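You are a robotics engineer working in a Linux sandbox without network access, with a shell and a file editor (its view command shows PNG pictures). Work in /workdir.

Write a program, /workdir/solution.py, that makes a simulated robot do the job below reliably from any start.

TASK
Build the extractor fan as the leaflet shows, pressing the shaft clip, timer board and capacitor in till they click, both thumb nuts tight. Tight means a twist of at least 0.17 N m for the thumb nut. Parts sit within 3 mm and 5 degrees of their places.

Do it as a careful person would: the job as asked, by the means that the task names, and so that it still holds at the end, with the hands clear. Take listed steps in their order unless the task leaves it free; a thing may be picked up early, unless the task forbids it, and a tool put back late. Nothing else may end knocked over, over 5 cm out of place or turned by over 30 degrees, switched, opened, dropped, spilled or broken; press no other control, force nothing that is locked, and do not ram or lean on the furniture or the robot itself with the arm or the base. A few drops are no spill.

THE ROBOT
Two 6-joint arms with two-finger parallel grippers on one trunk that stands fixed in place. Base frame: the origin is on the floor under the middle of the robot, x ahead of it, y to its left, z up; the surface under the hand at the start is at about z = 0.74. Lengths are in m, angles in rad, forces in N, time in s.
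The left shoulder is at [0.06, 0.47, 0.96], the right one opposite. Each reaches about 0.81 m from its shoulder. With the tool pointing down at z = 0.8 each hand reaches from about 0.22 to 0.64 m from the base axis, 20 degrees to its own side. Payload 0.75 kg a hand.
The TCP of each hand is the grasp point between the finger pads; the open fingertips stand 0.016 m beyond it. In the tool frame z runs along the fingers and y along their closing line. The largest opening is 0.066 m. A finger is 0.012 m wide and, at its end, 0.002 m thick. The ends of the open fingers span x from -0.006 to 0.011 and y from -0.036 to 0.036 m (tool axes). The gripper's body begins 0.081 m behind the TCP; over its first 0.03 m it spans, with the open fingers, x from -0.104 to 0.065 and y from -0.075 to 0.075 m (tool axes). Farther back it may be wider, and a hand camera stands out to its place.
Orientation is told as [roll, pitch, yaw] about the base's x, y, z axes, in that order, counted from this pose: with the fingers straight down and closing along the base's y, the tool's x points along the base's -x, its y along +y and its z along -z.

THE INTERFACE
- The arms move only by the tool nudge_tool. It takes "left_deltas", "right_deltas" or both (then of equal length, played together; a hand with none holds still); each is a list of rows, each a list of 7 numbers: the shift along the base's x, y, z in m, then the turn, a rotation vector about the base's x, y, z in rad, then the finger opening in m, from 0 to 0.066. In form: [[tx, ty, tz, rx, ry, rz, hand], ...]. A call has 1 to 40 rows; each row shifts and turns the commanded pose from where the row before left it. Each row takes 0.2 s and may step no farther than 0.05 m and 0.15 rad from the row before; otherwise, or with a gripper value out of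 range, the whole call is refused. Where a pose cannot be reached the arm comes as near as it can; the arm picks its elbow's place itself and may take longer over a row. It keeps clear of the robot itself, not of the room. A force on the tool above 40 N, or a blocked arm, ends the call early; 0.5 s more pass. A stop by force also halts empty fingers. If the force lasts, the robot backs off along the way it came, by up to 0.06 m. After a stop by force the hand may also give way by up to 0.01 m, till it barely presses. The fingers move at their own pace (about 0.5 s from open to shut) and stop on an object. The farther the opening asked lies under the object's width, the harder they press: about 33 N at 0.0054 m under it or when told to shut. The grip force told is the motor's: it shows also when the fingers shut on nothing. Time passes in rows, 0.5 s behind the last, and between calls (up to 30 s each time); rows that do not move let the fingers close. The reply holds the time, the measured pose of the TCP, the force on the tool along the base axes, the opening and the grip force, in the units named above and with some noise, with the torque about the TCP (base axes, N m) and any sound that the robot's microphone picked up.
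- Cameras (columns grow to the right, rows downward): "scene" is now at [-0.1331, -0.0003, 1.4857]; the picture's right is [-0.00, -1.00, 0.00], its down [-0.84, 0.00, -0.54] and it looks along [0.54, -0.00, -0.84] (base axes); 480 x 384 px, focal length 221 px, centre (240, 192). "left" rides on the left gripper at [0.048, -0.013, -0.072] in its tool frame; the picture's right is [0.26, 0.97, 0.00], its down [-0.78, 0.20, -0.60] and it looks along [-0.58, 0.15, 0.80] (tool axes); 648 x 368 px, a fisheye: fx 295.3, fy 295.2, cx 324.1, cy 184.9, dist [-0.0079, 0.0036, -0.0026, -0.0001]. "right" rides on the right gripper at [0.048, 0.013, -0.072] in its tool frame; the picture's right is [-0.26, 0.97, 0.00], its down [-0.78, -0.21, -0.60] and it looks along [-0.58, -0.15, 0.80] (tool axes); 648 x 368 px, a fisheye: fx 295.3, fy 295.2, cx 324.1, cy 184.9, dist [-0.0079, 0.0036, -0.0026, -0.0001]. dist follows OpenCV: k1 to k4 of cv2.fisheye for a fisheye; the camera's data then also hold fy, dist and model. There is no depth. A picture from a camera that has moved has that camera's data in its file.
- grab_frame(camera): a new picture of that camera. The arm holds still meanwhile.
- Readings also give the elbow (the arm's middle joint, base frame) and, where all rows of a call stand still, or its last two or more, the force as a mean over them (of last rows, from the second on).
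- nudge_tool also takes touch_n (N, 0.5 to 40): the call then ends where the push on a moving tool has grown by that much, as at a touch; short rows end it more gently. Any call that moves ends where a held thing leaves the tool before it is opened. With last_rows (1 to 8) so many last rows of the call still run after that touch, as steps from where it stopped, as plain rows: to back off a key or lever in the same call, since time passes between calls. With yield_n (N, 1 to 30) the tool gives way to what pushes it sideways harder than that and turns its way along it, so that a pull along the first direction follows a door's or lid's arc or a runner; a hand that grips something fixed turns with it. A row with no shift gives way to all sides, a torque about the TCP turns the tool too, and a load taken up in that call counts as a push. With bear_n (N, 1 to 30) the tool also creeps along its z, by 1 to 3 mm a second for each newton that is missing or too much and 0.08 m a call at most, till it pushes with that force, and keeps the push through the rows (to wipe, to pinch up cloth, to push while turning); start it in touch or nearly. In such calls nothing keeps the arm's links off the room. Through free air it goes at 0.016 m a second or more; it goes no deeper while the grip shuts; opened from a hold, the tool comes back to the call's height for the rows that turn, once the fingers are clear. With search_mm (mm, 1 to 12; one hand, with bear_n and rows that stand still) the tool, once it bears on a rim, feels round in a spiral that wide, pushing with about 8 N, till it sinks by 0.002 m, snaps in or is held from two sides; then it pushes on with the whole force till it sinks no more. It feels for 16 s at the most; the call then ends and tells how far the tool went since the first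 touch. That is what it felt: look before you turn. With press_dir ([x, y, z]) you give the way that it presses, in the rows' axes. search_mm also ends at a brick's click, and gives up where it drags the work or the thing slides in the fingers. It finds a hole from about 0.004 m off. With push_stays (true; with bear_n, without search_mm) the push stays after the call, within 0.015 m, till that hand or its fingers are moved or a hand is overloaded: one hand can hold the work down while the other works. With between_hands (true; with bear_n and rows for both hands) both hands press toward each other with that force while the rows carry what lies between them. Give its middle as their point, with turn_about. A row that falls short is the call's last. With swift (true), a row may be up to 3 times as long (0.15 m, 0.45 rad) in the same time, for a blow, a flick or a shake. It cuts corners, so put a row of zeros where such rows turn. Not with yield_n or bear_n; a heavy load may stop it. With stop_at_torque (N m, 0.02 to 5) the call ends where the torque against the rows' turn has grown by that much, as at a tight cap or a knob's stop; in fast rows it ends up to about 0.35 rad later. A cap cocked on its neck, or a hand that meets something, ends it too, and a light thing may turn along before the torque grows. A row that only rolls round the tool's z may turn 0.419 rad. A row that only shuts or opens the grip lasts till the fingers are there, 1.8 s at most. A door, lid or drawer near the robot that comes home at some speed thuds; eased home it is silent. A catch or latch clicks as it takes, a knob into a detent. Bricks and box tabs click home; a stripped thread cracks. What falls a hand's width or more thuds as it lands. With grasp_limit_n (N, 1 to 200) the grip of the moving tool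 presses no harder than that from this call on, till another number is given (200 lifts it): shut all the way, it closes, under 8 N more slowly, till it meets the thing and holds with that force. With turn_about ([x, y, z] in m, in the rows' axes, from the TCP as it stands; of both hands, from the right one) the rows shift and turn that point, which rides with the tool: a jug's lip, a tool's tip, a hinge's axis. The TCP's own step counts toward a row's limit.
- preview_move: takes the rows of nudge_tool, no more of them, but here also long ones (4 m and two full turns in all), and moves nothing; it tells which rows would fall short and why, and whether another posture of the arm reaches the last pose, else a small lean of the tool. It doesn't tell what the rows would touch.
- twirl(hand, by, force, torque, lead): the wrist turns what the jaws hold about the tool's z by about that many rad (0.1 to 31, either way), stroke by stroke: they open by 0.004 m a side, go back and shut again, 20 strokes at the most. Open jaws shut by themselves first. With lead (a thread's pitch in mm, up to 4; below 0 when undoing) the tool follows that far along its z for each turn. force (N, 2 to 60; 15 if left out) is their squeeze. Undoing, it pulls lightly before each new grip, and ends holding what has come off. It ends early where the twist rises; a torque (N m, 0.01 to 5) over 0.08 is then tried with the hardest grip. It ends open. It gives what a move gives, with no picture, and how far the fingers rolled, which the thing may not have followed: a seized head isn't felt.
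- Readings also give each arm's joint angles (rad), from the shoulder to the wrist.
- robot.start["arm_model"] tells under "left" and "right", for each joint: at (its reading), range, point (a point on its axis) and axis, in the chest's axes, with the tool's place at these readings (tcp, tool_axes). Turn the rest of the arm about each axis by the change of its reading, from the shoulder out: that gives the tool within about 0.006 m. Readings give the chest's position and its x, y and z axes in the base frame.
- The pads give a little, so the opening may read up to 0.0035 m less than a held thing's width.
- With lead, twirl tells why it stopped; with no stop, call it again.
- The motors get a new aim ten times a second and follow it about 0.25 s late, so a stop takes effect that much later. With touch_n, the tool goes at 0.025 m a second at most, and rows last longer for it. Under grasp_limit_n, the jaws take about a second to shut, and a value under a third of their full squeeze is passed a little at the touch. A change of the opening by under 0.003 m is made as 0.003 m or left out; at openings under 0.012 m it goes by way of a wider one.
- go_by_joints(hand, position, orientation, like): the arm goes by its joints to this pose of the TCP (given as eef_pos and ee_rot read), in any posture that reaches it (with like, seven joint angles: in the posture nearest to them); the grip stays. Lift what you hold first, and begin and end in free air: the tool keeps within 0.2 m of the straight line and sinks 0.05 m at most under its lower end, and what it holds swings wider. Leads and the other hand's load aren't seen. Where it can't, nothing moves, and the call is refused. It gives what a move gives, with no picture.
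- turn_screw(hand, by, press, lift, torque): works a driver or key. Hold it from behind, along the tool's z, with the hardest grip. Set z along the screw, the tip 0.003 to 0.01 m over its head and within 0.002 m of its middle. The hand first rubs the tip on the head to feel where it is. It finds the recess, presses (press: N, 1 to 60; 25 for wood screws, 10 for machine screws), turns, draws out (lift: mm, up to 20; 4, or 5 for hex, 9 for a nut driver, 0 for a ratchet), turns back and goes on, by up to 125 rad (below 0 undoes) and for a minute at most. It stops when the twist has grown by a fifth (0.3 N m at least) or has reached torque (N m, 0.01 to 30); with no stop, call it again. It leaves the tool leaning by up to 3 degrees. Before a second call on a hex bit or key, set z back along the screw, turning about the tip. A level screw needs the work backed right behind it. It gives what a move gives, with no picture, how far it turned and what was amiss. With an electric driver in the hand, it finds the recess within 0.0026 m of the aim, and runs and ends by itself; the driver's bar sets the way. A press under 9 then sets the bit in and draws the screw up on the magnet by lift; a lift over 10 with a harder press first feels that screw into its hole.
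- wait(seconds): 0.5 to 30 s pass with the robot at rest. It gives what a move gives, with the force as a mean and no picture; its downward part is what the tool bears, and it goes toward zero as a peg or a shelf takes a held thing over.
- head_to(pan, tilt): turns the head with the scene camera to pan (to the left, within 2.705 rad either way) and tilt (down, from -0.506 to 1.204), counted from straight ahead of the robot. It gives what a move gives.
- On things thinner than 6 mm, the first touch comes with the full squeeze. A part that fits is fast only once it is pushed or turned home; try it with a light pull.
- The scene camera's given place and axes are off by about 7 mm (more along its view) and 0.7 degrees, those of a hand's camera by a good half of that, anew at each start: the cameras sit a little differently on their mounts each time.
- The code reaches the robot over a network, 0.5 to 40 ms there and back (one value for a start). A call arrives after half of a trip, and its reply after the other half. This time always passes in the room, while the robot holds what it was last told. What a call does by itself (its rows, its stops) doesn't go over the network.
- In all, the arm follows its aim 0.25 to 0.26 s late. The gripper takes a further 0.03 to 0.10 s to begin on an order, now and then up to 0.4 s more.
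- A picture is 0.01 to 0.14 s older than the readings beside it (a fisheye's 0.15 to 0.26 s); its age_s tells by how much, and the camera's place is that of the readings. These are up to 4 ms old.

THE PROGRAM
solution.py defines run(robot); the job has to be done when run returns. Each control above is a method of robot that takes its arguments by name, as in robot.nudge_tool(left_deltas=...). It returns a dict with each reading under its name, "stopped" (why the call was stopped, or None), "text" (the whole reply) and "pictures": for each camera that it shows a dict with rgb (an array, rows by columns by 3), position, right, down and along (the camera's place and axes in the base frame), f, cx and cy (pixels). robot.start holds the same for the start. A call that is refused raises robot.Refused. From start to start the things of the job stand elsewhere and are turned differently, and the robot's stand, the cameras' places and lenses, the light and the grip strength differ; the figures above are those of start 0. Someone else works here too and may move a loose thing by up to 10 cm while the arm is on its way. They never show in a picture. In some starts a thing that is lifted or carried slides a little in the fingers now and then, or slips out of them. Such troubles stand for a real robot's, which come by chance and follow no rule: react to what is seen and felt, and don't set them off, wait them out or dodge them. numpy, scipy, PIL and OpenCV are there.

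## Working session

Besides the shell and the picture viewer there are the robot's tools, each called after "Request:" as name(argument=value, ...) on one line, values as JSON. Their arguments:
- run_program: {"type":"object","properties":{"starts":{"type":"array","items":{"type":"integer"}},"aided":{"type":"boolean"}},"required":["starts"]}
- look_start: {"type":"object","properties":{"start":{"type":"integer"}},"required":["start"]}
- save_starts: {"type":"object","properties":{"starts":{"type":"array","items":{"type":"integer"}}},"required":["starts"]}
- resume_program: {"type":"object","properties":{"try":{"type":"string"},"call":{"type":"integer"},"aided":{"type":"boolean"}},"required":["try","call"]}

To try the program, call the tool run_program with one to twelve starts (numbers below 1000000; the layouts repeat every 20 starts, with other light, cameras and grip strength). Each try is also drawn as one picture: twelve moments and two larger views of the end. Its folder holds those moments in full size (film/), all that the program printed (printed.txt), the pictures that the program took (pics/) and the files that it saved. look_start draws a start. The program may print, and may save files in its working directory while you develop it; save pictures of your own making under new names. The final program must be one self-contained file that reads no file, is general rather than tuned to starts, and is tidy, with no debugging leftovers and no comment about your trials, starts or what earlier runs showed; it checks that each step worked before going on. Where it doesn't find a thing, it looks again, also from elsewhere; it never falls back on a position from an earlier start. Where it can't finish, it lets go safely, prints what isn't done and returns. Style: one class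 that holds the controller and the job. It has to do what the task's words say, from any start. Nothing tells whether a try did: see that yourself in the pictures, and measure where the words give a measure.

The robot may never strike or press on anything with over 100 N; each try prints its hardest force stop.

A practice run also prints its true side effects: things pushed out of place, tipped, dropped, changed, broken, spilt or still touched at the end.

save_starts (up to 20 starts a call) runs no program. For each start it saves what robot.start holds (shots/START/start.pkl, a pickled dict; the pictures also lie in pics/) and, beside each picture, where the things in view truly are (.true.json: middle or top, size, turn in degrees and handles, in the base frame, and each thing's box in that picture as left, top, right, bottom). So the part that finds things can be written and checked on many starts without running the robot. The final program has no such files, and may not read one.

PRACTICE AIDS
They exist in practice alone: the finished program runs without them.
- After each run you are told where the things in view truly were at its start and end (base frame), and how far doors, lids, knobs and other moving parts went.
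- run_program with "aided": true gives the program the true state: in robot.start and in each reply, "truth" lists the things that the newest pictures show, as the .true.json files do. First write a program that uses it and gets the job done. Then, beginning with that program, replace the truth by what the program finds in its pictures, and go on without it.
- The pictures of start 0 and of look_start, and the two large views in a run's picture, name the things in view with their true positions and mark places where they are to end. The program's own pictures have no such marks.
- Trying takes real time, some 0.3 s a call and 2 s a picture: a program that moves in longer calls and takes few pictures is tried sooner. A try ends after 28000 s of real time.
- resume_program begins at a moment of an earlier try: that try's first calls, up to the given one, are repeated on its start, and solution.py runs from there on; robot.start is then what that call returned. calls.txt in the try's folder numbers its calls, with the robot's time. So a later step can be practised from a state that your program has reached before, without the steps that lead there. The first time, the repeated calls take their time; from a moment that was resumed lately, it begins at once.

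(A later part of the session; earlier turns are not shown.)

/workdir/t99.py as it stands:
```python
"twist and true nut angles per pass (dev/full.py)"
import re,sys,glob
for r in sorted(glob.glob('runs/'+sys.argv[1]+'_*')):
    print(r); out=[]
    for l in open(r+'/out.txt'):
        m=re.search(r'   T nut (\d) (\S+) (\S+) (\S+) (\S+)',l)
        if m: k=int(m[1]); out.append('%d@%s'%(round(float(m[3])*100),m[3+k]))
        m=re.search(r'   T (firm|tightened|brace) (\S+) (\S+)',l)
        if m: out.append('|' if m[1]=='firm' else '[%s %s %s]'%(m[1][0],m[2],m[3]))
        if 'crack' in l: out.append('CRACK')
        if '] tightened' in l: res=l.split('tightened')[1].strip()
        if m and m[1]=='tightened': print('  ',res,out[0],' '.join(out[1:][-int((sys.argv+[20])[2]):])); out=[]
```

```bash
cd /workdir && python3 sm.py 058 | tail -32 | cut -c1-260; python3 t99.py 058 70 | cut -c1-900
```

```text
[1308] nut 2: !! nudge_tool stopped in row 3 (right hand): the held thing left the tool; the commanded pose is now the measured one ['stopped in
[1316] nut 2: slipped 0.0
1436 calls 2388s cpu 141.46
moun:p-0,t-0 flap:p0 moto:p-3 impe:p0 clip:relay,p-2* boar:p1,S5/1,S5/1,S5/1,E3/-0,p4,S5/1,t6,t6,E3/-1,E3/-1,p2* capa:relay,relay,p1* ring:p0 filt:p3 cove:p-0 nut 1:p-3,TFalse@38 nut 2:p-1,TFalse@40 tigh:TTrue@42,TTrue@41
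true capa 0.6/2 | holdy 0.2 -0.1
## 058_start1029
[62] stand [315. -60.] -90.0 ['filter'] 15.01 
[478] capacitor: LOST capacitor
[480] capacitor: found again capacitor [ 52.61 -73.87  -0.15]
1193 calls 2008s cpu 141.39
moun:p-1,t-1 flap:p-1 moto:p-3 impe:p0 clip:p-1* boar:p0* capa:relay,relay,p1* ring:p-0 filt:p-0 cove:p-0 nut 1:relay,p-1,TFalse@38 nut 2:p-1,TTrue@40 tigh:TTrue@41
true  | holdy 0.3 -0.1
## 058_start1035
errors {'housing': 9, 'cover': 7, 'board': 4, 'flap': 6, 'ring': 11, 'impeller': 10, 'filter': 8, 'capacitor': 9, 'mount': 13, 'nut 1': 11, 'nut 2': 11, 'motor': 8, 'holder': 2, 'clip': 13}
[65] stand [335.  90.] 30.0 ['motor'] 24.23 
[154] mount: SLID mount
[326] impeller: LOST impeller
[328] impeller: found again impeller [-77.02 -44.82  -0.54]
[388] clip: SLID clip
[439] board: SLID board
[941] nut 2: !! nudge_tool stopped in row 8 (left hand): the held thing left the tool; the commanded pose is now the measured one ['heard: thud
[941] nut 2: LOST nut 2
[944] nut 2: found again nut 2 [-26.8   40.21   0.25]
[1162] nut 2: !! nudge_tool stopped in row 4 (right hand): the held thing left the tool; the commanded pose is now the measured one ['stopped in
1239 calls 2087s cpu 138.96
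moun:p1,t1,t1 flap:p-0 moto:p-3 impe:p0 clip:p-3* boar:p1* capa:relay,relay,p-0* ring:p-0 filt:E3/0,p-0 cove:p0 nut 1:p-0,TFalse@39 nut 2:p-0,TTrue@40 tigh:TTrue@43
true  | holdy 0.1 -0.6
## 058_start1038
[73] stand [315.  90.] -120.0 ['nut 2'] 24.16 
1272 calls 2117s cpu 145.62
moun:p-0,t-1,t0 flap:p-0 moto:p-2 impe:p0 clip:p1* boar:p-0* capa:relay,relay,p0* ring:p-0 filt:relay,p-0 cove:p0 nut 1:relay,p1,TFalse@39 nut 2:p-2,TTrue@40 tigh:TFalse@40,TTrue@42
true  | holdy 0.1 0.1
runs/058_start1011
   nut 1 [0.31 0.   0.16 0.  ] False [b 202 None] 4@143 6@252 3@243 4@234 5@226 6@217 9@209 16@201 28@194 31@188 | 16@187 1@187 | [t 187 None]
   nut 2 [0.29 1.   0.3  0.  ] True [b 188 159] -1@95 2@211 2@203 2@194 4@185 8@177 -1@168 6@160 7@151 12@143 11@134 12@126 16@117 17@109 22@101 20@93 24@85 21@77 22@69 26@67 27@58 28@50 29@42 | 12@42 7@42 30@42 23@41 | [t 188 41]
   nut 1 [0.32 1.   0.3  0.  ] True [b 188 41] 5@180 14@172 15@164 15@155 14@149 7@149 18@148 20@141 24@133 24@125 25@117 23@109 28@101 32@93 | 24@94 30@89 27@89 | [t 88 41]
runs/058_start1016
   nut 1 [0.33 0.   0.28 0.  ] False [b 80 None] 2@13 3@112 3@104 1@95 1@87 6@78 4@69 16@61 23@54 33@49 31@44 | 20@43 14@43 10@43 28@43 23@42 7@42 | [t 42 None]
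   nut 2 [0.31 1.   0.31 0.  ] True [b 42 144] 0@82 4@182 2@173 5@164 8@156 11@147 13@138 9@130 9@122 12@113 20@104 18@96 16@87 21@79 19@70 23@62 25@54 31@46 | 11@46 8@46 26@47 31@41 | [t 43 41]
   nut 1 [0.34 1.   0.23 0.  ] True [b 43 41] 10@35 14@26 17@18 21@9 24@0 25@352 21@344 26@335 26@326 34@318 | 18@318 23@318 | [t 317 41]
runs/058_start1017
   nut 1 [0.28 0.   0.23 0.  ] False [b 299 None] 4@237 6@333 4@324 13@316 10@307 12@299 28@291 22@288 16@288 10@288 | 23@287 10@287 | [t 287 None]
   nut 2 [0.26 1.   0.18 0.  ] True [b 286 153] -1@89 8@194 6@185 3@177 4@168 4@159 6@151 5@142 3@134 3@126 2@117 2@109 4@100 5@92 6@83 4@74 2@66 3@57 6@49 2@46 2@37 3@29 3@20 0@11 5@3 -4@354 3@345 5@337 0@328 -1@320 2@311 1@302 3@294 3@285 3@276 6@267 8@259 8@252 11@242 16@235 13@227 19@218 18@210 19@201 25@193 26@185 27@178 19@171 26@170 17@170 6@169 6@169 10@165 14@157 19@149 12@141 23@133 8@125 | 14@124 9@123 5@124 9@122 15@114 17@106 18@104 13@103 6@103 | [t 287 103]
   nut 1 [0.27 0.   0.18 0.  ] False [b 287 104] 27@287 15@286 10@287 | 14@281 15@274 15@267 17@260 18@254 -1@251 | [t 252 104]
   nut 1 [0.27 0.   0.18 0.   0.22 0.   0.22 0.  ] False [b 252 104] 16@252 18@245 17@238 22@231 -2@231 | 22@227 7@227 | [t 227 104]
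   nut 1 [0.27 0.   0.18 0.   0.22 0.   0.22 0.   0.28 0.  ] True [b 227 104] 18@218 22@211 28@202 26@200 7@200 | [t 200 105]
runs/058_start1020
runs/058_start1021
   nut 1 [0.3 0.  0.2 0. ] False [b 73 None] 3@11 1@130 2@122 -2@113 -1@105 2@96 1@88 8@79 19@71 27@64 30@59 | 20@58 0@58 | [t 58 None]
   nut 2 [0.28 1.   0.27 0.  ] True [b 58 200] -3@135 5@239 6@231 0@222 4@212 10@204 7@196 12@187 12@179 11@170 17@162 17@153 16@145 22@137 19@129 24@122 28@113 25@106 24@102 25@101 5@101 1@101 22@101 25@100 -3@100 | 14@100 0@100 12@100 27@99 3@99 | [t 58 99]
   nut 1 [0.28 1.   0.26 0.  ] True [b 58 99] 11@50 16@41 22@33 18@24 24@16 25@7 28@359 24@351 20@342 27@335 24@332 14@332 | 7@332 26@331 22@330 9@331 | [t 331 99]
runs/058_start1022
   nut 1 [0.32 0.   0.38 0.  ] False [b 299 None] 1@236 6@354 5@345 6@337 9@328 6@319 8@311 9@303 23@295 32@290 27@289 | 20@288 12@288 13@288 38@285 33@284 | [t 284 None]
   nut 2 [0.3  1.   0.07 0.  ] True [b 284 275] 2@213 4@323 -2@314 3@306 4@297 2@289 7@280 7@272 12@263 10@255 14@247 17@238 17@230 16@222 21@213 26@205 24@197 30@189 30@181 | 7@181 | [t 285 182]
   nut 1 [0.29 1.   0.3  0.  ] True [b 284 181] 14@275 12@266 14@258 20@249 23@242 19@233 23@224 27@215 29@208 27@202 4@202 | 28@201 30@192 | [t 192 181]
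runs/058_start1023
   nut 1 [0.28 1.   0.15 0.  ] True [b 122 None] -3@59 1@162 4@154 2@145 1@137 6@128 3@119 5@111 1@102 5@93 9@85 -1@76 5@68 6@59 11@51 21@43 23@36 22@30 19@30 17@30 12@30 11@30 28@29 23@29 2@29 | -2@27 9@27 15@27 10@27 | [t 27 None]
   nut 2 [0.22 1.   0.26 0.  ] True [b 27 345] 3@283 -1@20 3@11 8@3 3@354 8@346 7@337 11@329 12@320 14@311 13@303 17@294 19@286 22@277 22@269 21@264 4@264 | 26@258 22@256 -2@255 | [t 26 255]
   nut 1 [0.19 1.   0.18 0.  ] False [b 26 255] 6@19 8@10 8@1 11@353 15@344 7@336 14@328 7@319 9@315 11@315 0@315 8@308 12@300 6@292 10@283 13@276 11@267 18@259 9@251 19@243 15@235 16@228 17@226 4@225 | 18@223 14@223 14@221 4@221 | [t 221 256]
   nut 1 [0.19 1.   0.18 0.   0.14 0.   0.17 0.  ] False [b 221 256] 12@221 14@220 3@219 5@219 | 12@219 17@219 9@218 | [t 218 256]
   nut 1 [0.19 1.   0.18 0.   0.14 0.   0.17 0.   0.2  0.  ] True [b 218 256] 3@218 13@217 20@216 13@215 15@215 | [t 216 257]
runs/058_start1024
   nut 1 [0.25 0.   0.31 0.  ] False [b 137 None] 3@74 5@181 1@173 4@164 3@155 6@147 16@139 24@131 25@126 7@126 | 8@126 31@125 23@125 18@124 | [t 124 None]
   nut 2 [0.27 1.   0.34 0.  ] True [b 124 350] 4@287 6@33 1@24 6@15 7@7 7@358 7@350 3@341 13@333 18@325 12@316 22@309 18@300 23@292 25@284 25@277 27@269 27@263 26@263 0@263 | 14@262 5@262 34@258 30@251 | [t 126 251]
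   nut 1 [0.18 0.   0.19 0.  ] False [b 126 251] 3@117 6@108 6@100 9@91 6@88 10@86 10@78 11@70 8@62 8@54 7@46 13@38 12@30 13@22 9@14 12@6 18@359 16@357 9@356 12@356 9@355 | 16@351 13@342 19@335 9@334 10@333 8@332 10@332 19@329 12@327 12@326 8@326 12@325 17@324 1@323 | [t 323 251]
   nut 1 [0.18 0.   0.19 0.   0.13 0.  ] False [b 323 251] 12@321 5@321 10@320 13@319 | [t 321 252]
   nut 1 [0.18 0.   0.19 0.   0.13 0.   0.16 0.   0.   0.  ] False [b 321 252] 16@318 14@317 7@316 11@316 3@316 | | [t 316 252]
   nut 1 [0.18 0.   0.19 0.   0.13 0.   0.16 0.   0.   0.   0.2  0.   0.14 0.  ] False [b 316 252] 20@316 16@314 12@313 9@312 10@312 -3@311 | 14@311 -13@310 | [t 311 253]
   nut 1 [0.18 0.   0.19 0.   0.13 0.   0.16 0.   0.   0.   0.2  0.   0.14 0.   0.18 0.   0.12 0.  ] False [b 311 252] 4@311 18@310 16@308 12@307 10@307 14@306 | 8@307 12@305 | [t 305 253]
   nut 1 [0.18 0.   0.19 0.   0.13 0.   0.16 0.   0.   0.   0.2  0.   0.14 0.   0.18 0.   0.12 0.   0.16 0.   0.14 0.  ] False [b 305 253] 10@305 9@305 16@304 | 9@303 0@303 12@302 14@300 3@299 7@299 13@298 | [t 298 254]
   nut 1 [0.18 0.   0.19 0.   0.13 0.   0.16 0.   0.   0.   0.2  0.   0.14 0.   0.18 0.   0.12 0.   0.16 0.   0.14 0.   0.25 1.   0.16 0.  ] True [b 298 254] 14@298 11@296 6@296 13@295 12@293 13@292 14@292 11@292 25@290 10@289 | 16@288 14@286 5@286 12@286 | [t 285 253]
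runs/058_start1026
   nut 1 [0.32 0.   0.23 0.  ] False [b 84 None] 1@20 4@124 4@116 7@107 9@99 12@90 22@82 31@76 32@70 | 11@70 23@70 20@69 | [t 69 None]
   nut 2 [0.28 1.  ] False [b 70 10] 5@307 1@50 4@42 4@33 6@25 6@16 8@8 10@359 12@350 11@342 14@334 0@334 9@334 12@329 18@321 20@313 19@305 22@296 23@289 28@286 18@286 | [t 69 286]
   nut 1 [0.2  1.   0.18 0.  ] True [b 69 286] 7@61 8@53 11@44 9@36 12@28 11@18 20@10 8@1 14@353 14@344 16@336 14@327 20@325 16@324 9@324 16@323 13@319 13@314 2@314 | 14@310 14@303 18@298 | [t 298 287]
   nut 2 [0.28 1.   0.15 0.  ] True [b 298 287] 9@281 13@274 8@266 8@257 13@249 10@241 15@234 12@227 10@218 12@212 | [t 299 212]
runs/058_start1029
   nut 1 [0.26 0.   0.24 0.  ] False [b 239 None] -1@175 -1@268 1@260 3@251 9@243 17@235 26@229 23@229 9@229 | 24@227 14@227 7@227 | [t 227 None]
   nut 2 [0.24 1.   0.19 0.  ] True [b 227 224] 3@161 0@264 1@256 6@248 4@239 4@230 10@222 6@213 12@204 11@196 14@187 16@179 21@171 18@163 18@154 24@147 24@140 20@137 1@136 | -2@136 19@136 17@136 -4@136 | [t 227 136]
   nut 1 [0.32 1.   0.23 0.  ] True [b 227 136] 11@219 16@210 13@202 16@194 17@185 20@178 23@169 25@161 25@154 29@146 32@138 | 12@138 18@138 23@137 19@137 9@137 | [t 137 136]
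runs/058_start1035
   nut 1 [0.28 0.   0.32 0.  ] False [b 232 None] 2@171 3@277 6@269 4@260 6@251 6@243 14@234 18@227 28@222 25@221 8@221 | -5@222 22@221 32@219 6@219 | [t 219 None]
   nut 2 [0.27 1.   0.   0.  ] True [b 219 52] 3@351 1@96 3@87 3@78 3@70 3@61 6@53 10@44 12@36 14@27 18@19 15@10 20@2 21@354 20@345 21@338 24@330 27@323 27@315 | | [t 219 315]
   nut 1 [0.21 1.   0.19 0.  ] True [b 220 315] 12@212 9@203 0@203 11@202 17@194 15@186 19@179 18@172 21@164 19@160 | 10@156 10@148 5@140 12@132 8@123 10@115 10@106 14@99 16@91 16@83 19@75 14@68 16@66 -3@65 | [t 65 315]
runs/058_start1038
   nut 1 [0.27 0.   0.18 0.  ] False [b 254 None] 3@192 1@305 0@297 0@289 3@280 4@272 5@262 17@255 21@248 27@242 26@239 3@239 | 18@235 8@235 -3@235 | [t 235 None]
   nut 2 [0.27 1.   0.26 0.  ] True [b 235 295] -2@233 7@339 3@330 3@321 7@313 8@305 12@296 12@287 12@279 12@270 15@261 18@253 21@245 21@237 20@229 24@221 21@212 25@204 27@196 27@194 21@193 15@193 -1@193 | 26@190 17@190 7@189 | [t 236 190]
   nut 1 [0.17 0.   0.43 0.  ] False [b 236 190] 17@236 2@236 | 14@236 4@236 13@235 36@235 43@230 | [t 229 190]
   nut 1 [0.17 0.   0.43 0.   0.26 1.   0.23 0.  ] True [b 229 189] 9@223 13@216 11@208 15@199 16@191 23@183 23@176 23@167 26@160 21@154 19@154 7@153 | 18@154 23@153 0@153 | [t 153 191]
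```

```bash
cd /workdir && cat dev/full.py | head -70; for r in 1023 1029; do echo "#### $r"; awk '/===== tighten_nuts/{f=1} f' runs/058_start$r/out.txt | cut -c1-200 | head -48; done
```

```text
def ang(b,n):
    if b.tr('nut') and b.tr('housing'):
        for c,yaw,tilt in b.tr('nut'):
            p=apply(inv(b.true_place('housing')),c)
            if norm(p[:2]-SEATS[n][0][:2])<5: return round(yaw-b.tr('housing')[0][1])%360
def watch(b):
    def note(*w):
        _note(b,*w)
        if w[0]=='turn' and (w[2]>36.9 or w[2]<1.2): b.log('   T',w[1],'%.2f %.2f'%(w[2],w[4]),ang(b,'nut 1'),ang(b,'nut 2'))
        if w[0] in('firm','tightened','brace'): b.log('   T',w[0],ang(b,'nut 1'),ang(b,'nut 2'))
    b.note=note
def experiment(b):
    """whole job with truth logging where available"""
    persist=b.persist; watch(b)
    def p(step,*a):
        b.log('=====',step.__name__,*a); b.state(f'state{b.n}.pkl')
        try: persist(step,*a)
        except b.Failed as e: b.log('FAILED',e); raise
        if a: true_rel(b,a[0])
        if step.__name__=='tighten_nuts': true_rel(b,'nut 1'); true_rel(b,'cover')
        if a and a[0]=='filter':
            for n in ('mount','flap','motor','impeller','clip','board','capacitor','ring'): true_rel(b,n)
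        if step.__name__=='find_parts' and b.truth:
            T={}
            for v in b.views:
                b.truth=v['truth']
                for n in b.where:
                    if b.tr(kind_of(n)): T[n]=min([(round(norm(apply(b.where[n],footprint(n).mean(0))[:2]-c[:2]))) for c,_,_ in b.tr(kind_of(n))]+[T.get(n,999)])
            b.log('errors',T)
    b.persist=p
    b.build()
#### 1023
[1148 1863s] ===== tighten_nuts
[1152 1877s] spot cover [ 0.1  -3.64 -0.07] [0.23 0.11 0.12] found 274 match 0.85
[1157 1884s] bear 6.0 [-0.17  0.83 -3.15] [-0.73, 0.01, 4.84]
[1158 1886s] bear 6 [-0.17  0.83 -3.64] [-0.5, 1.27, 8.52]
[1159 1887s] bear 6 [-0.17  0.83 -3.64] [-0.66, 0.73, 7.7]
[1160 1889s] brace left 0.22 0.39 24.0 [-0.37  1.03 -3.54]
[1160 1889s]    T brace 26 255
[1163 1895s] spot cover [ 0.88  1.27 -0.61] [-0.69  0.2  -0.12] found 265 match 0.82
[1179 1915s] turn nut 1 41.1 2.05 0.06 22.8 [-0.75 -0.53  0.25] [1.28, -0.98, 9.53] [-1.64, -2.56, 0.34]
[1179 1915s]    T nut 1 41.10 0.06 19 256
[1180 1917s] turn nut 1 41.25 1.9 0.08 22.8 [-0.65 -0.52  0.16] [0.96, -0.6, 9.32] [-3.27, -4.8, 2.84]
[1180 1917s]    T nut 1 41.25 0.08 10 256
[1181 1918s] turn nut 1 41.4 1.75 0.08 22.8 [-0.66 -0.52  0.16] [0.53, -0.57, 10.14] [-2.44, -3.11, -0.4]
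[1181 1918s]    T nut 1 41.40 0.08 1 256
[1182 1919s] turn nut 1 41.55 1.6 0.11 22.8 [-0.65 -0.52  0.16] [0.66, 0.28, 10.41] [-0.05, -1.13, -1.86]
[1182 1919s]    T nut 1 41.55 0.11 353 256
[1183 1921s] turn nut 1 41.7 1.45 0.15 22.8 [-0.66 -0.52  0.16] [0.84, 0.34, 10.58] [-1.83, -3.02, -1.86]
[1183 1921s]    T nut 1 41.70 0.15 344 256
[1184 1922s] turn nut 1 41.85 1.3 0.07 22.8 [-0.65 -0.54  0.14] [1.18, 0.66, 11.12] [-1.22, -2.64, -2.95]
[1184 1922s]    T nut 1 41.85 0.07 336 256
[1185 1923s] turn nut 1 42.0 1.15 0.14 22.8 [-0.57 -0.45  0.23] [1.04, 0.1, 10.35] [-2.37, -4.67, -0.11]
[1185 1923s]    T nut 1 42.00 0.14 328 256
[1186 1925s] turn nut 1 42.15 1.0 0.07 22.8 [-0.57 -0.38  0.1 ] [1.34, 0.17, 10.69] [-0.26, -1.09, 2.25]
[1186 1925s]    T nut 1 42.15 0.07 319 256
[1187 1926s] turn nut 1 42.3 0.85 0.09 22.8 [-0.82  0.47  0.06] [0.69, 0.01, 10.57] [0.36, 0.47, 1.1]
[1187 1926s]    T nut 1 42.30 0.09 315 256
[1188 1927s] turn nut 1 42.45 0.7 0.11 22.8 [-0.89  0.97  0.07] [0.11, -0.62, 10.54] [0.29, 0.09, -0.24]
[1188 1927s]    T nut 1 42.45 0.11 315 256
[1189 1928s] turn nut 1 42.6 0.55 -0.0 22.0 [-0.72  0.48  0.07] [0.05, -0.6, 10.68] [-0.92, -0.17, -0.57]
[1189 1928s]    T nut 1 42.60 -0.00 315 256
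[1190 1930s] turn nut 1 42.75 0.4 0.08 22.0 [-0.51  0.47  0.06] [1.25, 0.17, 11.2] [0.22, -0.19, -0.64]
[1190 1930s]    T nut 1 42.75 0.08 308 256
[1191 1931s] turn nut 1 42.9 0.25 0.12 22.0 [-0.42  0.37  0.06] [1.44, 0.13, 10.51] [0.62, 0.05, 1.7]
[1191 1931s]    T nut 1 42.90 0.12 300 256
[1192 1932s] turn nut 1 43.05 0.1 0.06 22.0 [-0.31  0.37  0.06] [0.99, -0.1, 10.43] [0.62, 0.3, 2.05]
[1192 1932s]    T nut 1 43.05 0.06 292 256
[1193 1934s] turn nut 1 43.2 -0.05 0.1 22.0 [-0.3   0.27 -0.05] [1.11, -0.29, 10.72] [0.89, 0.56, 3.78]
[1193 1934s]    T nut 1 43.20 0.10 283 256
[1194 1935s] turn nut 1 43.35 -0.2 0.13 22.0 [-0.32  0.08 -0.04] [1.23, 0.78, 10.9] [-1.68, -3.55, 1.17]
[1194 1935s]    T nut 1 43.35 0.13 276 256
[1195 1936s] turn nut 1 43.5 -0.35 0.11 22.0 [-0.32  0.07 -0.05] [1.33, 0.51, 10.5] [-0.62, -2.26, -0.64]
[1195 1936s]    T nut 1 43.50 0.11 267 256
[1196 1938s] turn nut 1 43.65 -0.5 0.18 22.0 [-0.32 -0.01 -0.03] [1.09, -1.08, 10.52] [-0.44, -1.34, 1.7]
[1196 1938s]    T nut 1 43.65 0.18 259 256
[1197 1939s] turn nut 1 43.8 -0.65 0.09 22.0 [-0.33 -0.02 -0.04] [0.71, -0.17, 10.83] [-0.88, -2.73, 0.22]
[1197 1939s]    T nut 1 43.80 0.09 251 256
[1198 1940s] turn nut 1 43.95 -0.8 0.19 22.0 [-0.31 -0.04 -0.05] [0.93, -0.25, 10.28] [-0.52, -1.55, 2.44]
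[1198 1940s]    T nut 1 43.95 0.19 243 256
#### 1029
[1134 1905s] ===== tighten_nuts
[1138 1917s] spot cover [ 2.   -1.28  0.06] [0.14 0.07 0.54] found 264 match 0.78
[1145 1927s] bear 6.0 [-0.41  0.55 -2.8 ] [-0.56, 0.38, 4.76]
[1146 1928s] bear 6 [-0.44  0.55 -2.81] [-0.6, 1.18, 6.05]
[1147 1930s] brace left 0.1 0.4 23.0 [-0.44  0.45 -2.81]
[1147 1930s]    T brace 227 136
[1150 1938s] spot cover [-0.23 -0.05  0.03] [-0.45  0.11  0.46] found 259 match 0.78
[1165 1957s] turn nut 1 38.65 2.05 0.11 22.1 [-0.23  0.38 -0.5 ] [0.56, -1.26, 10.03] [1.85, 2.92, -1.57]
[1165 1957s]    T nut 1 38.65 0.11 219 136
[1166 1958s] turn nut 1 38.8 1.9 0.16 22.1 [-0.23  0.49 -0.51] [0.56, -1.07, 9.67] [0.55, 1.43, 0.02]
[1166 1958s]    T nut 1 38.80 0.16 210 136
[1167 1960s] turn nut 1 38.95 1.75 0.13 22.1 [-0.13  0.58 -0.51] [0.43, -1.09, 9.1] [0.77, 1.93, -1.78]
[1167 1960s]    T nut 1 38.95 0.13 202 136
[1168 1961s] turn nut 1 39.1 1.6 0.16 22.1 [-0.12  0.58 -0.5 ] [0.31, -1.02, 9.35] [2.21, 2.06, 0.18]
[1168 1961s]    T nut 1 39.10 0.16 194 136
[1169 1962s] turn nut 1 39.25 1.45 0.17 22.1 [-0.02  0.58 -0.49] [0.72, -0.71, 9.64] [0.36, 1.03, -0.04]
[1169 1962s]    T nut 1 39.25 0.17 185 136
[1170 1964s] turn nut 1 39.4 1.3 0.2 22.1 [-0.12  0.38 -0.5 ] [0.79, 0.1, 10.32] [-0.04, -0.88, 0.0]
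[1170 1964s]    T nut 1 39.40 0.20 178 136
[1171 1965s] turn nut 1 39.55 1.15 0.23 22.1 [-0.13  0.39 -0.5 ] [0.2, -0.76, 10.32] [-0.08, -0.98, 0.02]
[1171 1965s]    T nut 1 39.55 0.23 169 136
[1172 1966s] turn nut 1 39.7 1.0 0.25 22.1 [ 0.09  0.28 -0.59] [1.21, -1.02, 8.99] [-0.39, -1.23, 2.85]
[1172 1966s]    T nut 1 39.70 0.25 161 136
[1173 1968s] turn nut 1 39.85 0.85 0.25 22.1 [ 0.18  0.19 -0.6 ] [0.56, -0.57, 9.62] [-0.66, -2.06, 4.27]
[1173 1968s]    T nut 1 39.85 0.25 154 136
[1174 1969s] turn nut 1 40.0 0.7 0.29 22.1 [ 0.28 -0.1  -0.69] [1.33, -0.69, 10.01] [-0.36, -0.68, 3.1]
[1174 1969s]    T nut 1 40.00 0.29 146 136
[1175 1970s] turn nut 1 40.15 0.55 0.32 22.1 [ 0.27 -0.1  -0.59] [0.72, -0.4, 10.45] [-1.53, -2.98, 5.24]
[1175 1970s]    T nut 1 40.15 0.32 138 136
[1175 1970s] firm nut 1 [0.   0.11 0.16 0.13 0.16 0.17 0.2  0.23 0.25 0.25 0.29 0.32] True
[1175 1970s]    T firm 138 136
[1183 1983s] turn nut 1 40.3 2.05 0.12 22.7 [-0.84  0.69 -0.71] [0.19, -1.62, 9.25] [1.11, 1.69, -1.1]
[1183 1983s]    T nut 1 40.30 0.12 138 136
[1184 1985s] turn nut 1 40.45 1.9 0.18 22.1 [-1.63  0.28 -0.42] [0.88, -0.49, 9.35] [-0.65, -0.06, -0.98]
[1184 1985s]    T nut 1 40.45 0.18 138 135
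[1185 1986s] turn nut 1 40.6 1.75 0.23 22.4 [-1.13  0.08 -0.32] [0.78, -1.65, 9.75] [-1.24, -1.53, 0.05]
[1185 1986s]    T nut 1 40.60 0.23 137 135
[1186 1987s] turn nut 1 40.75 1.6 0.19 23.0 [ 0.19 -1.02 -0.01] [0.29, -1.23, 9.97] [-0.78, -1.79, 0.52]
[1186 1987s]    T nut 1 40.75 0.19 137 135
[1187 1989s] turn nut 1 40.9 1.45 0.09 22.7 [ 0.6  -0.92  0.  ] [0.8, 0.1, 10.65] [-1.2, -3.03, 0.26]
[1187 1989s]    T nut 1 40.90 0.09 137 136
[1187 1989s] firm nut 1 [0.   0.12 0.18 0.23 0.19 0.09] False
[1187 1989s]    T firm 137 136
[1191 1996s] tightened nut 1 [0.32 1.   0.23 0.  ] True
[1191 1996s]    T tightened 137 136
[1191 1996s] TRUE nut 1 [75.35 60.16 79.  ] 137 0 H (array([323., -70., 782.]), -92.0)
[1191 1996s] TRUE nut 1 [-75.58 -59.18  79.  ] 136 0 H (array([323., -70., 782.]), -92.0)
[1191 1996s] TRUE cover [-0.62  0.47 66.  ] 180 0 H (array([323., -70., 782.]), -92.0)
```

```bash
cd /workdir && python3 t99.py 057 24 | sed -e 's/\[0\.[^]]*\]//' | cut -c1-330
```

```text
runs/057_start1002
   nut 1  0.26 [b 285 None] -1@222 0@335 3@318 11@303 17@293 3@293 | 24@293 24@291 17@290 | 17@291 19@290 14@290 5@290 | 17@289 26@289 | [t 289 None]
   nut 2  0.27 [b 290 318] 3@1 3@344 8@326 9@309 13@293 10@285 16@276 18@268 19@260 21@252 24@244 25@237 27@235 | 22@234 3@234 | 24@233 1@233 | 21@233 2@233 | [t 291 233]
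   nut 2  0.27 [b 291 233] 25@232 | [t 290 232]
   nut 1  0.3 [b 290 232] 9@280 13@264 11@256 19@248 16@241 19@233 18@226 25@218 24@210 30@204 18@203 | 17@203 10@203 19@203 29@199 27@192 20@192 | 29@189 | [t 189 233]
   nut 2  0.23 [b 188 233] 12@226 6@226 15@226 | 20@226 22@226 7@225 | 19@225 23@225 11@225 | 13@225 20@224 2@224 | [t 189 224]
   nut 2  0.27 [b 189 224] 16@223 27@219 | [t 189 218]
   nut 1  0.24 [b 188 218] 22@188 6@188 | 22@188 21@187 5@187 | 23@188 17@187 5@187 | 24@187 19@186 2@186 | [t 187 219]
   nut 1  0.24 [b 186 219] 14@186 18@186 0@186 | 15@185 14@185 7@185 14@185 12@185 18@184 4@184 | 11@184 -4@184 -1@184 4@184 | | [t 184 219]
   nut 1  0.27 [b 184 219] 9@184 20@183 1@183 | 18@183 20@183 -2@183 | 8@183 27@183 | [t 182 219]
runs/057_start1006
   nut 1  0.3 [b 263 None] 5@201 8@327 0@309 4@292 20@276 30@271 30@266 21@265 | 3@266 18@265 22@265 | | [t 260 None]
   nut 1  0.3 [b 260 None] 26@254 | [t 254 None]
   nut 2  0.36 [b 254 339] 2@275 1@35 4@18 4@0 6@344 14@327 13@318 18@310 22@302 17@294 23@286 21@278 22@270 18@262 29@254 25@251 | 26@244 36@235 | [t 254 235]
   nut 1  0.27 [b 254 235] 10@237 15@220 22@212 18@203 20@195 26@187 24@179 27@171 27@163 27@158 21@157 10@157 | 11@157 -3@157 7@157 21@157 -3@156 | 11@157 6@156 -2@156 | [t 156 236]
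   nut 1  0.29 [b 156 236] 29@156 | [t 156 236]
   nut 2  0.2 [b 156 236] 20@235 19@235 | -1@235 12@234 7@226 10@218 15@211 14@203 10@195 14@191 6@190 12@191 9@190 | [t 156 190]
   nut 2  0.2 [b 156 190] 10@186 | 12@184 | | [t 156 184]
   nut 2  0.2 [b 156 184] 17@179 11@177 2@177 | 12@176 17@173 | 11@172 17@170 | 4@174 5@174 | [t 157 175]
   nut 2  0.2 [b 157 175] 17@174 16@166 18@158 18@153 13@151 7@150 | 12@149 | | | [t 157 150]
   nut 1  0.35 [b 157 150] 12@157 1@157 35@156 30@152 21@152 | 33@150 24@149 7@149 | -4@149 | 20@149 | [t 149 150]
   nut 1  0.35 [b 149 150] 29@147 | [t 147 150]
runs/057_start1009
   nut 1  0.34 [b 276 None] -1@212 9@304 16@288 22@282 34@276 26@275 | 13@276 2@276 24@275 29@275 3@275 | 17@275 -3@275 | 21@274 7@274 | [t 274 None]
   nut 1  0.34 [b 274 None] 10@274 12@274 1@274 | | | | [t 274 None]
   nut 1  0.34 [b 274 None] 23@274 | [t 274 None]
   nut 2  0.28 [b 274 223] 1@161 0@267 1@251 8@234 8@217 14@200 16@192 20@183 18@175 19@166 20@158 26@150 18@142 28@133 27@126 27@123 | 21@123 | | | [t 276 126]
   nut 2  0.28 [b 275 125] 15@117 21@111 25@110 | [t 275 110]
   nut 1  0.3 [b 275 110] 16@232 20@224 17@215 20@206 24@198 30@190 20@181 | 11@181 18@181 27@180 3@179 | 0@179 11@180 24@180 9@179 | 6@179 13@179 22@179 9@178 | [t 178 110]
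   nut 1  0.3 [b 178 110] 0@179 15@179 21@178 2@177 | -2@178 17@178 17@177 | 14@172 9@171 13@171 | 10@163 10@155 12@153 | [t 153 111]
   nut 1  0.3 [b 153 111] 8@153 7@151 12@144 10@137 16@134 0@134 | 15@127 16@125 -2@124 | 10@124 10@122 | 10@121 4@121 | [t 121 111]
   nut 1  0.3 [b 121 111] 11@120 12@120 2@119 | 11@118 8@117 | [t 117 111]
   nut 2  0.18 [b 117 111] -9@110 15@100 9@91 18@83 11@75 14@67 18@60 12@59 11@58 15@58 | 13@57 | 14@56 -6@56 | 16@55 -8@55 | [t 117 55]
   nut 2  0.27 [b 117 55] 27@55 | [t 117 55]
   nut 1  0.15 [b 118 55] 12@117 11@115 12@114 | 1@114 11@114 15@113 7@112 | 11@111 12@110 10@111 | | [t 111 56]
   nut 1  0.15 [b 111 56] 13@109 -1@108 9@108 15@107 11@107 | 13@101 10@99 2@99 11@99 8@98 14@98 8@97 | 11@96 | [t 98 55]
   nut 1  0.15 [b 98 55] 13@99 14@97 13@95 | 15@95 12@94 12@93 | 15@93 14@92 8@91 | 15@91 11@90 15@90 2@90 | [t 90 56]
   nut 1  0.21 [b 90 56] 8@90 11@89 21@88 | [t 89 57]
runs/057_start120
   nut 1  0.33 [b 282 None] 3@219 -2@318 3@301 16@284 22@276 30@270 -6@270 | 33@267 25@267 12@267 | 20@266 8@266 | 18@266 | [t 267 None]
   nut 1  0.33 [b 266 None] 24@266 | [t 266 None]
   nut 2  0.31 [b 266 341] 15@313 13@305 18@297 20@288 18@280 27@272 25@264 29@256 26@247 29@240 29@237 | 30@230 28@230 6@230 | 28@230 25@229 5@229 | 25@229 31@226 | [t 268 226]
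   nut 1  0.27 [b 268 226] 11@254 10@237 21@221 18@213 22@205 11@197 | 27@194 23@187 16@179 | 13@179 11@179 25@179 26@178 5@177 | 15@177 4@177 | [t 177 226]
   nut 1  0.27 [b 177 226] 0@177 15@177 23@177 | [t 177 226]
   nut 2  0.35 [b 177 226] 33@223 15@222 | 1@223 29@222 31@222 2@221 | 2@221 25@220 35@218 | [t 178 218]
   nut 1  0.27 [b 178 218] 4@178 27@173 18@172 11@172 | 21@172 4@172 | | | [t 172 218]
   nut 1  0.27 [b 172 218] 22@170 3@170 | 5@169 | 7@170 | | [t 169 218]
   nut 1  0.27 [b 169 218] 26@169 | [t 169 218]
```

```bash
cd /workdir; cat dev/e76.py; ls dev | tail -12; cat t99.py; grep -n "STROKE\b.*=\|RUN_DOWN.*=\|UTMOST.*=" src/*.py | head
```

```text
def ang(b,n):
    if b.tr('nut') and b.tr('housing'):
        for c,yaw,tilt in b.tr('nut'):
            p=apply(inv(b.true_place('housing')),c)
            if norm(p[:2]-SEATS[n][0][:2])<5: return round(yaw-b.tr('housing')[0][1])%360
def watch(b):
    def note(*w):
        _note(b,*w)
        if w[0]=='turn' and (w[2]>36.9 or w[2]<1.2): b.log('   T',w[1],'%.2f %.2f'%(w[2],w[4]),ang(b,'nut 1'),ang(b,'nut 2'))
        if w[0] in('firm','tightened','brace'): b.log('   T',w[0],ang(b,'nut 1'),ang(b,'nut 2'))
    b.note=note
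def experiment(b):
    watch(b)
    b.persist(b.find_parts); b.persist(b.place_housing); b.persist(b.install,'cover')
    for n in NUTS*2+NUTS[:1]:
        b.twists[n]=[]
        b.log('===== fasten',n); b.state(f'state{b.n}.pkl'); b.persist(b.fasten,n); true_rel(b,n)
e72.py
e73.py
e74.py
e75.py
e76.py
e77.py
e8.py
e9.py
full.py
hooks.py
kin.py
rays.py
"twist and true nut angles per pass (dev/full.py)"
import re,sys,glob
for r in sorted(glob.glob('runs/'+sys.argv[1]+'_*')):
    print(r); out=[]
    for l in open(r+'/out.txt'):
        m=re.search(r'   T nut (\d) (\S+) (\S+) (\S+) (\S+)',l)
        if m: k=int(m[1]); out.append('%d@%s'%(round(float(m[3])*100),m[3+k]))
        m=re.search(r'   T (firm|tightened|brace) (\S+) (\S+)',l)
        if m: out.append('|' if m[1]=='firm' else '[%s %s %s]'%(m[1][0],m[2],m[3]))
        if 'crack' in l: out.append('CRACK')
        if '] tightened' in l: res=l.split('tightened')[1].strip()
        if m and m[1]=='tightened': print('  ',res,out[0],' '.join(out[1:][-int((sys.argv+[20])[2]):])); out=[]
src/cc_parts.py:42:LOADED, SNUG, TIGHT, UTMOST = 0.1, 0.15, 0.19, 0.28
src/cc_parts.py:45:STROKE, RUN_DOWN, PITCH, THREAD, ROUND_NUT = 2.2, 34.0, 0.8, 5.0, 42.0
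```

```bash
cd /workdir && cat dv.py; cat src/c_fit.py | sed -n 1,200p
```

```text
"dev helpers for offline work"
import pickle,sys,json,glob,cv2,numpy as np
from core import *
import core
np.set_printoptions(precision=2,suppress=True,linewidth=200)
class FakeRobot:
    def __init__(s,start): s.start=pickle.load(open(f'shots/{start%20}/start.pkl','rb'))
def load(run):
    d=pickle.load(open(f'runs/{run}/views.pkl','rb'))
    for f in sorted(glob.glob(f'runs/{run}/views[23].pkl')): d['views']+=pickle.load(open(f,'rb'))
    b=FanBuilder(FakeRobot(int(run.split('start')[1])))
    b.chain=d['chain']; b.mount=d['mount']; b.zero=d['zero']; b.mount_error=d['merr']
    for v in d['views']:
        v['rgb']=cv2.imdecode(v['jpg'],1); v['fingers']=fingers(v['width'])
    return b,d['views']
def feat(v):
    if 'features' not in v: v['features']=features(v['rgb']); v['tints'],v['shown']=tints(v)
    return v
def overlay(v,items,scale=2,crop=None,blockers=()):
    im=cv2.resize(v['rgb'][...,::-1],None,fx=scale,fy=scale,interpolation=cv2.INTER_CUBIC)
    allp=[]
    for k,(shape,place) in enumerate(items):
        e=visible_edges(v,shape,place,blockers)
        p=project(v['lens'],apply(inv(v['camera']),e[:,:3])); allp.append(p)
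        for u in (p+0.5)*scale-0.5: cv2.circle(im,(int(u[0]*16),int(u[1]*16)),12,[(0,0,255),(0,255,0),(255,0,255)][k%3],-1,cv2.LINE_AA,4)
    if crop is not None:
        c=np.vstack(allp).mean(0)*scale if crop is not None and len(np.vstack(allp)) else np.array([324,184])*scale
        im=cv2.getRectSubPix(im,(crop[0],crop[1]),(float(c[0]),float(c[1])))
    return im[::-1,::-1]
def montage(ims,cols,name='pics/m.png'):
    h=max(i.shape[0] for i in ims); w=max(i.shape[1] for i in ims)
    rows=(len(ims)+cols-1)//cols; M=np.zeros((rows*h,cols*w,3),np.uint8)
    for k,i in enumerate(ims): M[k//cols*h:k//cols*h+i.shape[0],k%cols*w:k%cols*w+i.shape[1]]=i
    cv2.imwrite(name,M)
def ortho(v,T,z,xr,yr,s=4,grid=10):
    xs=np.arange(xr[0],xr[1],1/s); ys=np.arange(yr[1],yr[0],-1/s); X,Y=np.meshgrid(xs,ys)
    P=apply(inv(v['camera'])@T,np.dstack([X,Y,np.full_like(X,z)]).reshape(-1,3)); u=project(v['lens'],P).reshape(X.shape+(2,)).astype(np.float32)
    im=cv2.remap(v['rgb'][...,::-1].copy(),u,None,cv2.INTER_CUBIC)
    if grid:
        for x in range(int(np.ceil(xr[0]/grid))*grid,int(xr[1]),grid):
            for y in range(int(np.ceil(yr[0]/grid))*grid,int(yr[1]),grid): cv2.circle(im,(int((x-xr[0])*s),int((yr[1]-y)*s)),3 if x==0 or y==0 else 1,(0,0,255),-1)
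    return im
def show(run,ns,scale=0.9,cols=2,crop=None,name='pics/m.png'):
    b,V=load(run); ims=[]
    for v in V:
        if v['n'] in ns:
            im=np.ascontiguousarray(overlay(v,[(SHAPES[kind_of(n)],T) for n,T in v.get('fits',[])],scale,crop if v.get('fits') else None) if v.get('fits') or not crop else cv2.getRectSubPix(overlay(v,[],scale),crop,(324*scale,184*scale)))
            cv2.putText(im,str(v['n']),(3,15),0,.55,(0,255,255),2); ims.append(im)
    montage(ims,cols,name)
if __name__=='__main__':
    a=sys.argv; show(a[1],eval(a[2]),*map(eval,a[3:]))

# ---------------------------------------------------------------- fitting a model to a picture

# A picture is burnt out where it is brighter than this; an edge that is missing there counts for less.
GLARE = 350


def in_sight(view, points, blockers):
    """Which points lie in the picture with neither the fingers nor a blocker before them."""
    eye = view["camera"][:3, 3]
    free = in_frame(view["lens"], project(view["lens"], apply(inv(view["camera"]), points)))
    for where, solids, margin in [(view["tool"], view["fingers"], 0.8), *[(w, s, 0.3) for w, s in blockers]]:
        free &= ~hidden(apply(inv(where), points), apply(inv(where), eye), solids, margin)
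    return free


def visible_edges(view, shape, place, blockers):
    """The edges of a shape at a place that the camera can see, in the base frame."""
    eye = apply(inv(place), view["camera"][:3, 3])
    edges = outline(shape, eye)
    edges = edges[~hidden(edges[:, :3], eye, shape["solids"])]
    points, turn = apply(place, edges[:, :3]), place[:3, :3].T
    return np.c_[points, edges[:, 3:6] @ turn, edges[:, 6:9] @ turn, edges[:, 9]][in_sight(view, points, blockers)]


def edge_pixels(view, edges):
    """Where edges lie in the picture: pixel, tangent, normal and half width."""
    local = inv(view["camera"])
    centre, ahead, aside = (project(view["lens"], apply(local, edges[:, :3] + shift))
                            for shift in (0, edges[:, 3:6] * 0.5, edges[:, 6:9]))
    tangent = (ahead - centre) / (norm(ahead - centre, axis=1)[:, None] + 1e-9)
    normal = np.c_[-tangent[:, 1], tangent[:, 0]]
    half = ((aside - centre) * normal).sum(1)
    normal *= np.where(half < 0, -1, 1)[:, None]
    return centre, tangent, normal, np.where(edges[:, 9] <= SLOT, np.abs(half).clip(1), 0)


def find_edges(view, edges, reach):
    """The strongest fitting edge near each model edge: its pixel, normal, offset and weight."""
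    centre, tangent, normal, half = edge_pixels(view, edges)
    offsets = np.arange(-reach, reach + 0.01, 0.5)

    def slope(shift):
        spots = centre[:, None] + (offsets + shift[:, None])[..., None] * normal[:, None]
        return sum(sample(view["features"], spots + (along * tangent + 0.7 * normal)[:, None])
                   - sample(view["features"], spots + (along * tangent - 0.7 * normal)[:, None])
                   for along in (-1.3, 0, 1.3)) / 3

    kind = edges[:, 9:].astype(int)
    change = slope(-half) - (slope(half) * (kind <= SLOT)[..., None] if (kind <= SLOT).any() else 0)
    strength = np.where(kind == STEP, norm(change, axis=2), (change * CONTRAST[kind]).sum(2))
    peaks = (strength[:, 1:-1] >= strength[:, :-2]) & (strength[:, 1:-1] >= strength[:, 2:])
    merit = peaks * np.sqrt(strength[:, 1:-1].clip(0)) * np.exp(-0.7 * (offsets[1:-1] / reach) ** 2)
    best, each = merit.argmax(1) + 1, np.arange(len(edges))
    before, top, after = (strength[each, best + k] for k in (-1, 0, 1))
    offset = offsets[best] + 0.25 * np.clip((before - after) / (before - 2 * top + after - 1e-9), -2, 2)
    weight = np.clip((top - 3) / 12, 0, 1) * (merit.max(1) > 0)
    return centre + normal * offset[:, None], normal, offset, weight


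def shifted(place, axes, change):
    return axes @ pose(change[:3], change[3:]) @ inv(axes) @ place


def refine(view, shape, prior, sigma, axes, blockers, change, reaches):
    """Gauss-Newton steps on a change of the prior place, given in axes and held back by sigma."""
    local = inv(view["camera"])
    information, found, count = np.zeros((6, 6)), 0.0, 0
    for reach in reaches:
        place = shifted(prior, axes, change)
        edges = visible_edges(view, shape, place, blockers)
        if len(edges) < 8:
            break
        target, normal, offset, weight = find_edges(view, edges, reach)
        glare = sample(view["features"], target - normal * offset[:, None])[:, 0] > GLARE
        own = apply(inv(place), edges[:, :3])

        def across(trial):
            return (project(view["lens"], apply(local @ shifted(prior, axes, trial), own)) * normal).sum(1)

        goal, start, first = (target * normal).sum(1), across(change), change
        steps = np.array([1e-2] * 3 + [1e-4] * 3)
        jacobian = np.stack([(across(change + d) - start) / s for d, s in zip(np.diag(steps), steps)], 1)
        for scale in (0.5, 0.3, 0.2, 0.2):
            miss = goal - start - jacobian @ (change - first)
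            trust = weight / (1 + (miss / (scale * reach)) ** 2) ** 2 * (4 / reach ** 2)
            information = jacobian.T @ (jacobian * trust[:, None])
            change = change + np.linalg.solve(information + np.diag(sigma ** -2.0),
                                              jacobian.T @ (trust * miss) - change / sigma ** 2)
        hits = weight * np.exp(-(miss / shape["fuzz"]) ** 2)
        found, count = hits.sum(), (1 - 0.7 * glare * (1 - hits)).sum()
    return {"place": shifted(prior, axes, change), "change": change, "information": information,
            "found": found, "match": found / max(count, 20)}


def guesses(view, shape, prior, sigma, axes, blockers, tries):
    """Promising changes of the prior place, from a random search on a blurred picture."""
    edges = visible_edges(view, shape, prior, blockers)
    if len(edges) < 8:
        return []
    edges = edges[::1 + len(edges) // 160]
    _, _, normal, half = edge_pixels(view, edges)
    own, local = apply(inv(axes), edges[:, :3]), inv(view["camera"]) @ axes
    kind, random = edges[:, 9].astype(int), np.random.default_rng(0)

    def scores(changes, blur):
        image = cv2.GaussianBlur(view["features"], (0, 0), blur)
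        moved = own @ Rotation.from_rotvec(changes[:, 3:]).as_matrix().transpose(0, 2, 1) + changes[:, None, :3]
        pixels = project(view["lens"], apply(local, moved))
        step = normal * (half + 1.6 * blur)[:, None]
        low, middle, high = (sample(image, pixels + k * step) for k in (-1, 0, 1))
        ridge, slope = ((change * CONTRAST[kind]).sum(2) for change in (2 * middle - low - high, high - low))
        rise = np.where(kind == STEP, norm(high - low, axis=2), slope)
        strength = np.where(kind <= SLOT, ridge - np.abs(slope) / 2, rise / 2)
        return (np.tanh(strength.clip(0) / 20) * in_frame(view["lens"], pixels)).mean(1) \
            - 0.004 * ((changes / sigma) ** 2).sum(1)

    changes = random.normal(size=(tries, 6)) * sigma
    changes = changes[np.argsort(-scores(changes, 2.5))[:12]]
    for spread, blur in ((0.3, 2.5), (0.2, 2.0), (0.12, 1.6), (0.07, 1.2)):
        near = changes[:, None] + random.normal(size=(12, tries // 30, 6)) * sigma * spread
        near[:, 0] = changes
        merit = scores(near.reshape(-1, 6), blur).reshape(12, -1)
        changes = near[np.arange(12), merit.argmax(1)]
    return list(changes[np.argsort(-merit.max(1))[:4]])


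def fit(view, shape, prior, sigma, axes=None, blockers=(), tries=0):
    """The place near the prior where the shape matches the picture best.

    sigma tells how far it may be shifted (mm) and turned (degrees) along and about the given axes."""
    sigma = np.r_[sigma[:3], np.radians(sigma[3:])]
    axes = prior if axes is None else axes
    starts = [np.zeros(6)] + (guesses(view, shape, prior, sigma, axes, blockers, tries) if tries else [])
    fits = [refine(view, shape, prior, sigma, axes, blockers, start, (6, 4, 2.5, 2)) for start in starts]
    return max(fits, key=lambda f: f["found"] - 0.3 * ((f["change"] / sigma) ** 2).sum())


# ---------------------------------------------------------------- searching pictures by colour

WOOD = (0, 0, -0.15)


def silhouette(view, points):
    """The pixels that the hull of these points covers."""
    mask = np.zeros(view["rgb"].shape[:2], np.uint8)
    pixels = project(view["lens"], apply(inv(view["camera"]), points))
    return cv2.fillConvexPoly(mask, cv2.convexHull(np.round(pixels).astype(np.int32)), 1) > 0


def tints(view):
    """Warmth, greenness and brightness of each pixel against the table's, and which pixels show the room."""
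    red, green, blue = cv2.split(np.log(cv2.GaussianBlur(view["rgb"].astype(np.float32), (0, 0), 0.8) + 8))
    colours = np.dstack([red - blue, green - (red + blue) / 2, (red + green + blue) / 3])
    shown = in_frame(view["lens"], np.dstack(np.mgrid[:368, :648][::-1]), 6)
    for half in np.split(finger_skin(view["width"]), 2):
        for z in range(16, -70, -8):
            shown &= ~silhouette(view, apply(view["tool"], half[np.abs(half[:, 2] - z + 4) < 9] * (1.15, 1, 1)))
    top = corners(range(200, 720, 10), range(-400, 650, 10), (TABLE,))
    pixels = project(view["lens"], apply(inv(view["camera"]), top))
    table = sample(colours, pixels[sample(shown.astype(np.float32), pixels) > 0.9])
    return colours - np.median(table[table[:, 0] >= np.median(table[:, 0])], 0), shown


def likeness(colours, colour):
    return np.exp(-(((colours - np.float32(colour)) / np.float32([0.33, 0.13, 0.8])) ** 2).sum(-1))


def likely_spots(views, masks, colour, filled, free, height, count=30):
    """The spots on the table where the pictures most look like a patch of this colour and size."""
    step = 6 if filled > 60 else 3 if filled > 12 else 2
    grid = np.mgrid[100:900:step, -620:860:step, 1:2].transpose(1, 2, 3, 0)[:, :, 0] * (1, 1, TABLE + height)
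    radius = norm(np.mgrid[-free - 12:free + 13:step, -free - 12:free + 13:step], axis=0)
    kernels = [(radius <= filled).astype(np.float32), ((radius >= free) & (radius <= free + 12)).astype(np.float32)]
    sums = np.zeros(grid.shape[:2] + (3,), np.float32)
    for view, mask in zip(views, masks):
        x, y, z = view["camera"][:3, 3]
        near = np.hypot(grid[:, :1, 0] - x, grid[:1, :, 1] - y) < 1.4 * (z - TABLE)
        layers = np.dstack([likeness(view["tints"], colour) * mask, likeness(view["tints"], WOOD) * mask, mask])
        sums[near] += sample(layers, project(view["lens"], apply(inv(view["camera"]), grid[near])))
    inside, around = (cv2.filter2D(sums, -1, k / k.sum()) for k in kernels)
    inside, around = (share[..., :2] / (share[..., 2:] + 0.2) for share in (inside, around))
    merit = (inside - around)[..., 0] * np.minimum(1.5 * around[..., 1], 1) ** 2
    merit[(grid[..., 0] <= 190) | (grid[..., 0] >= 790)] = 0
    spots = []
    while len(spots) < count and merit.max() > 0.06:
        spot = grid.reshape(-1, 3)[merit.argmax()]
        spots.append((spot, merit.max()))
        merit[norm(grid - spot, axis=2) < max(filled, 20)] = 0
    return spots
```

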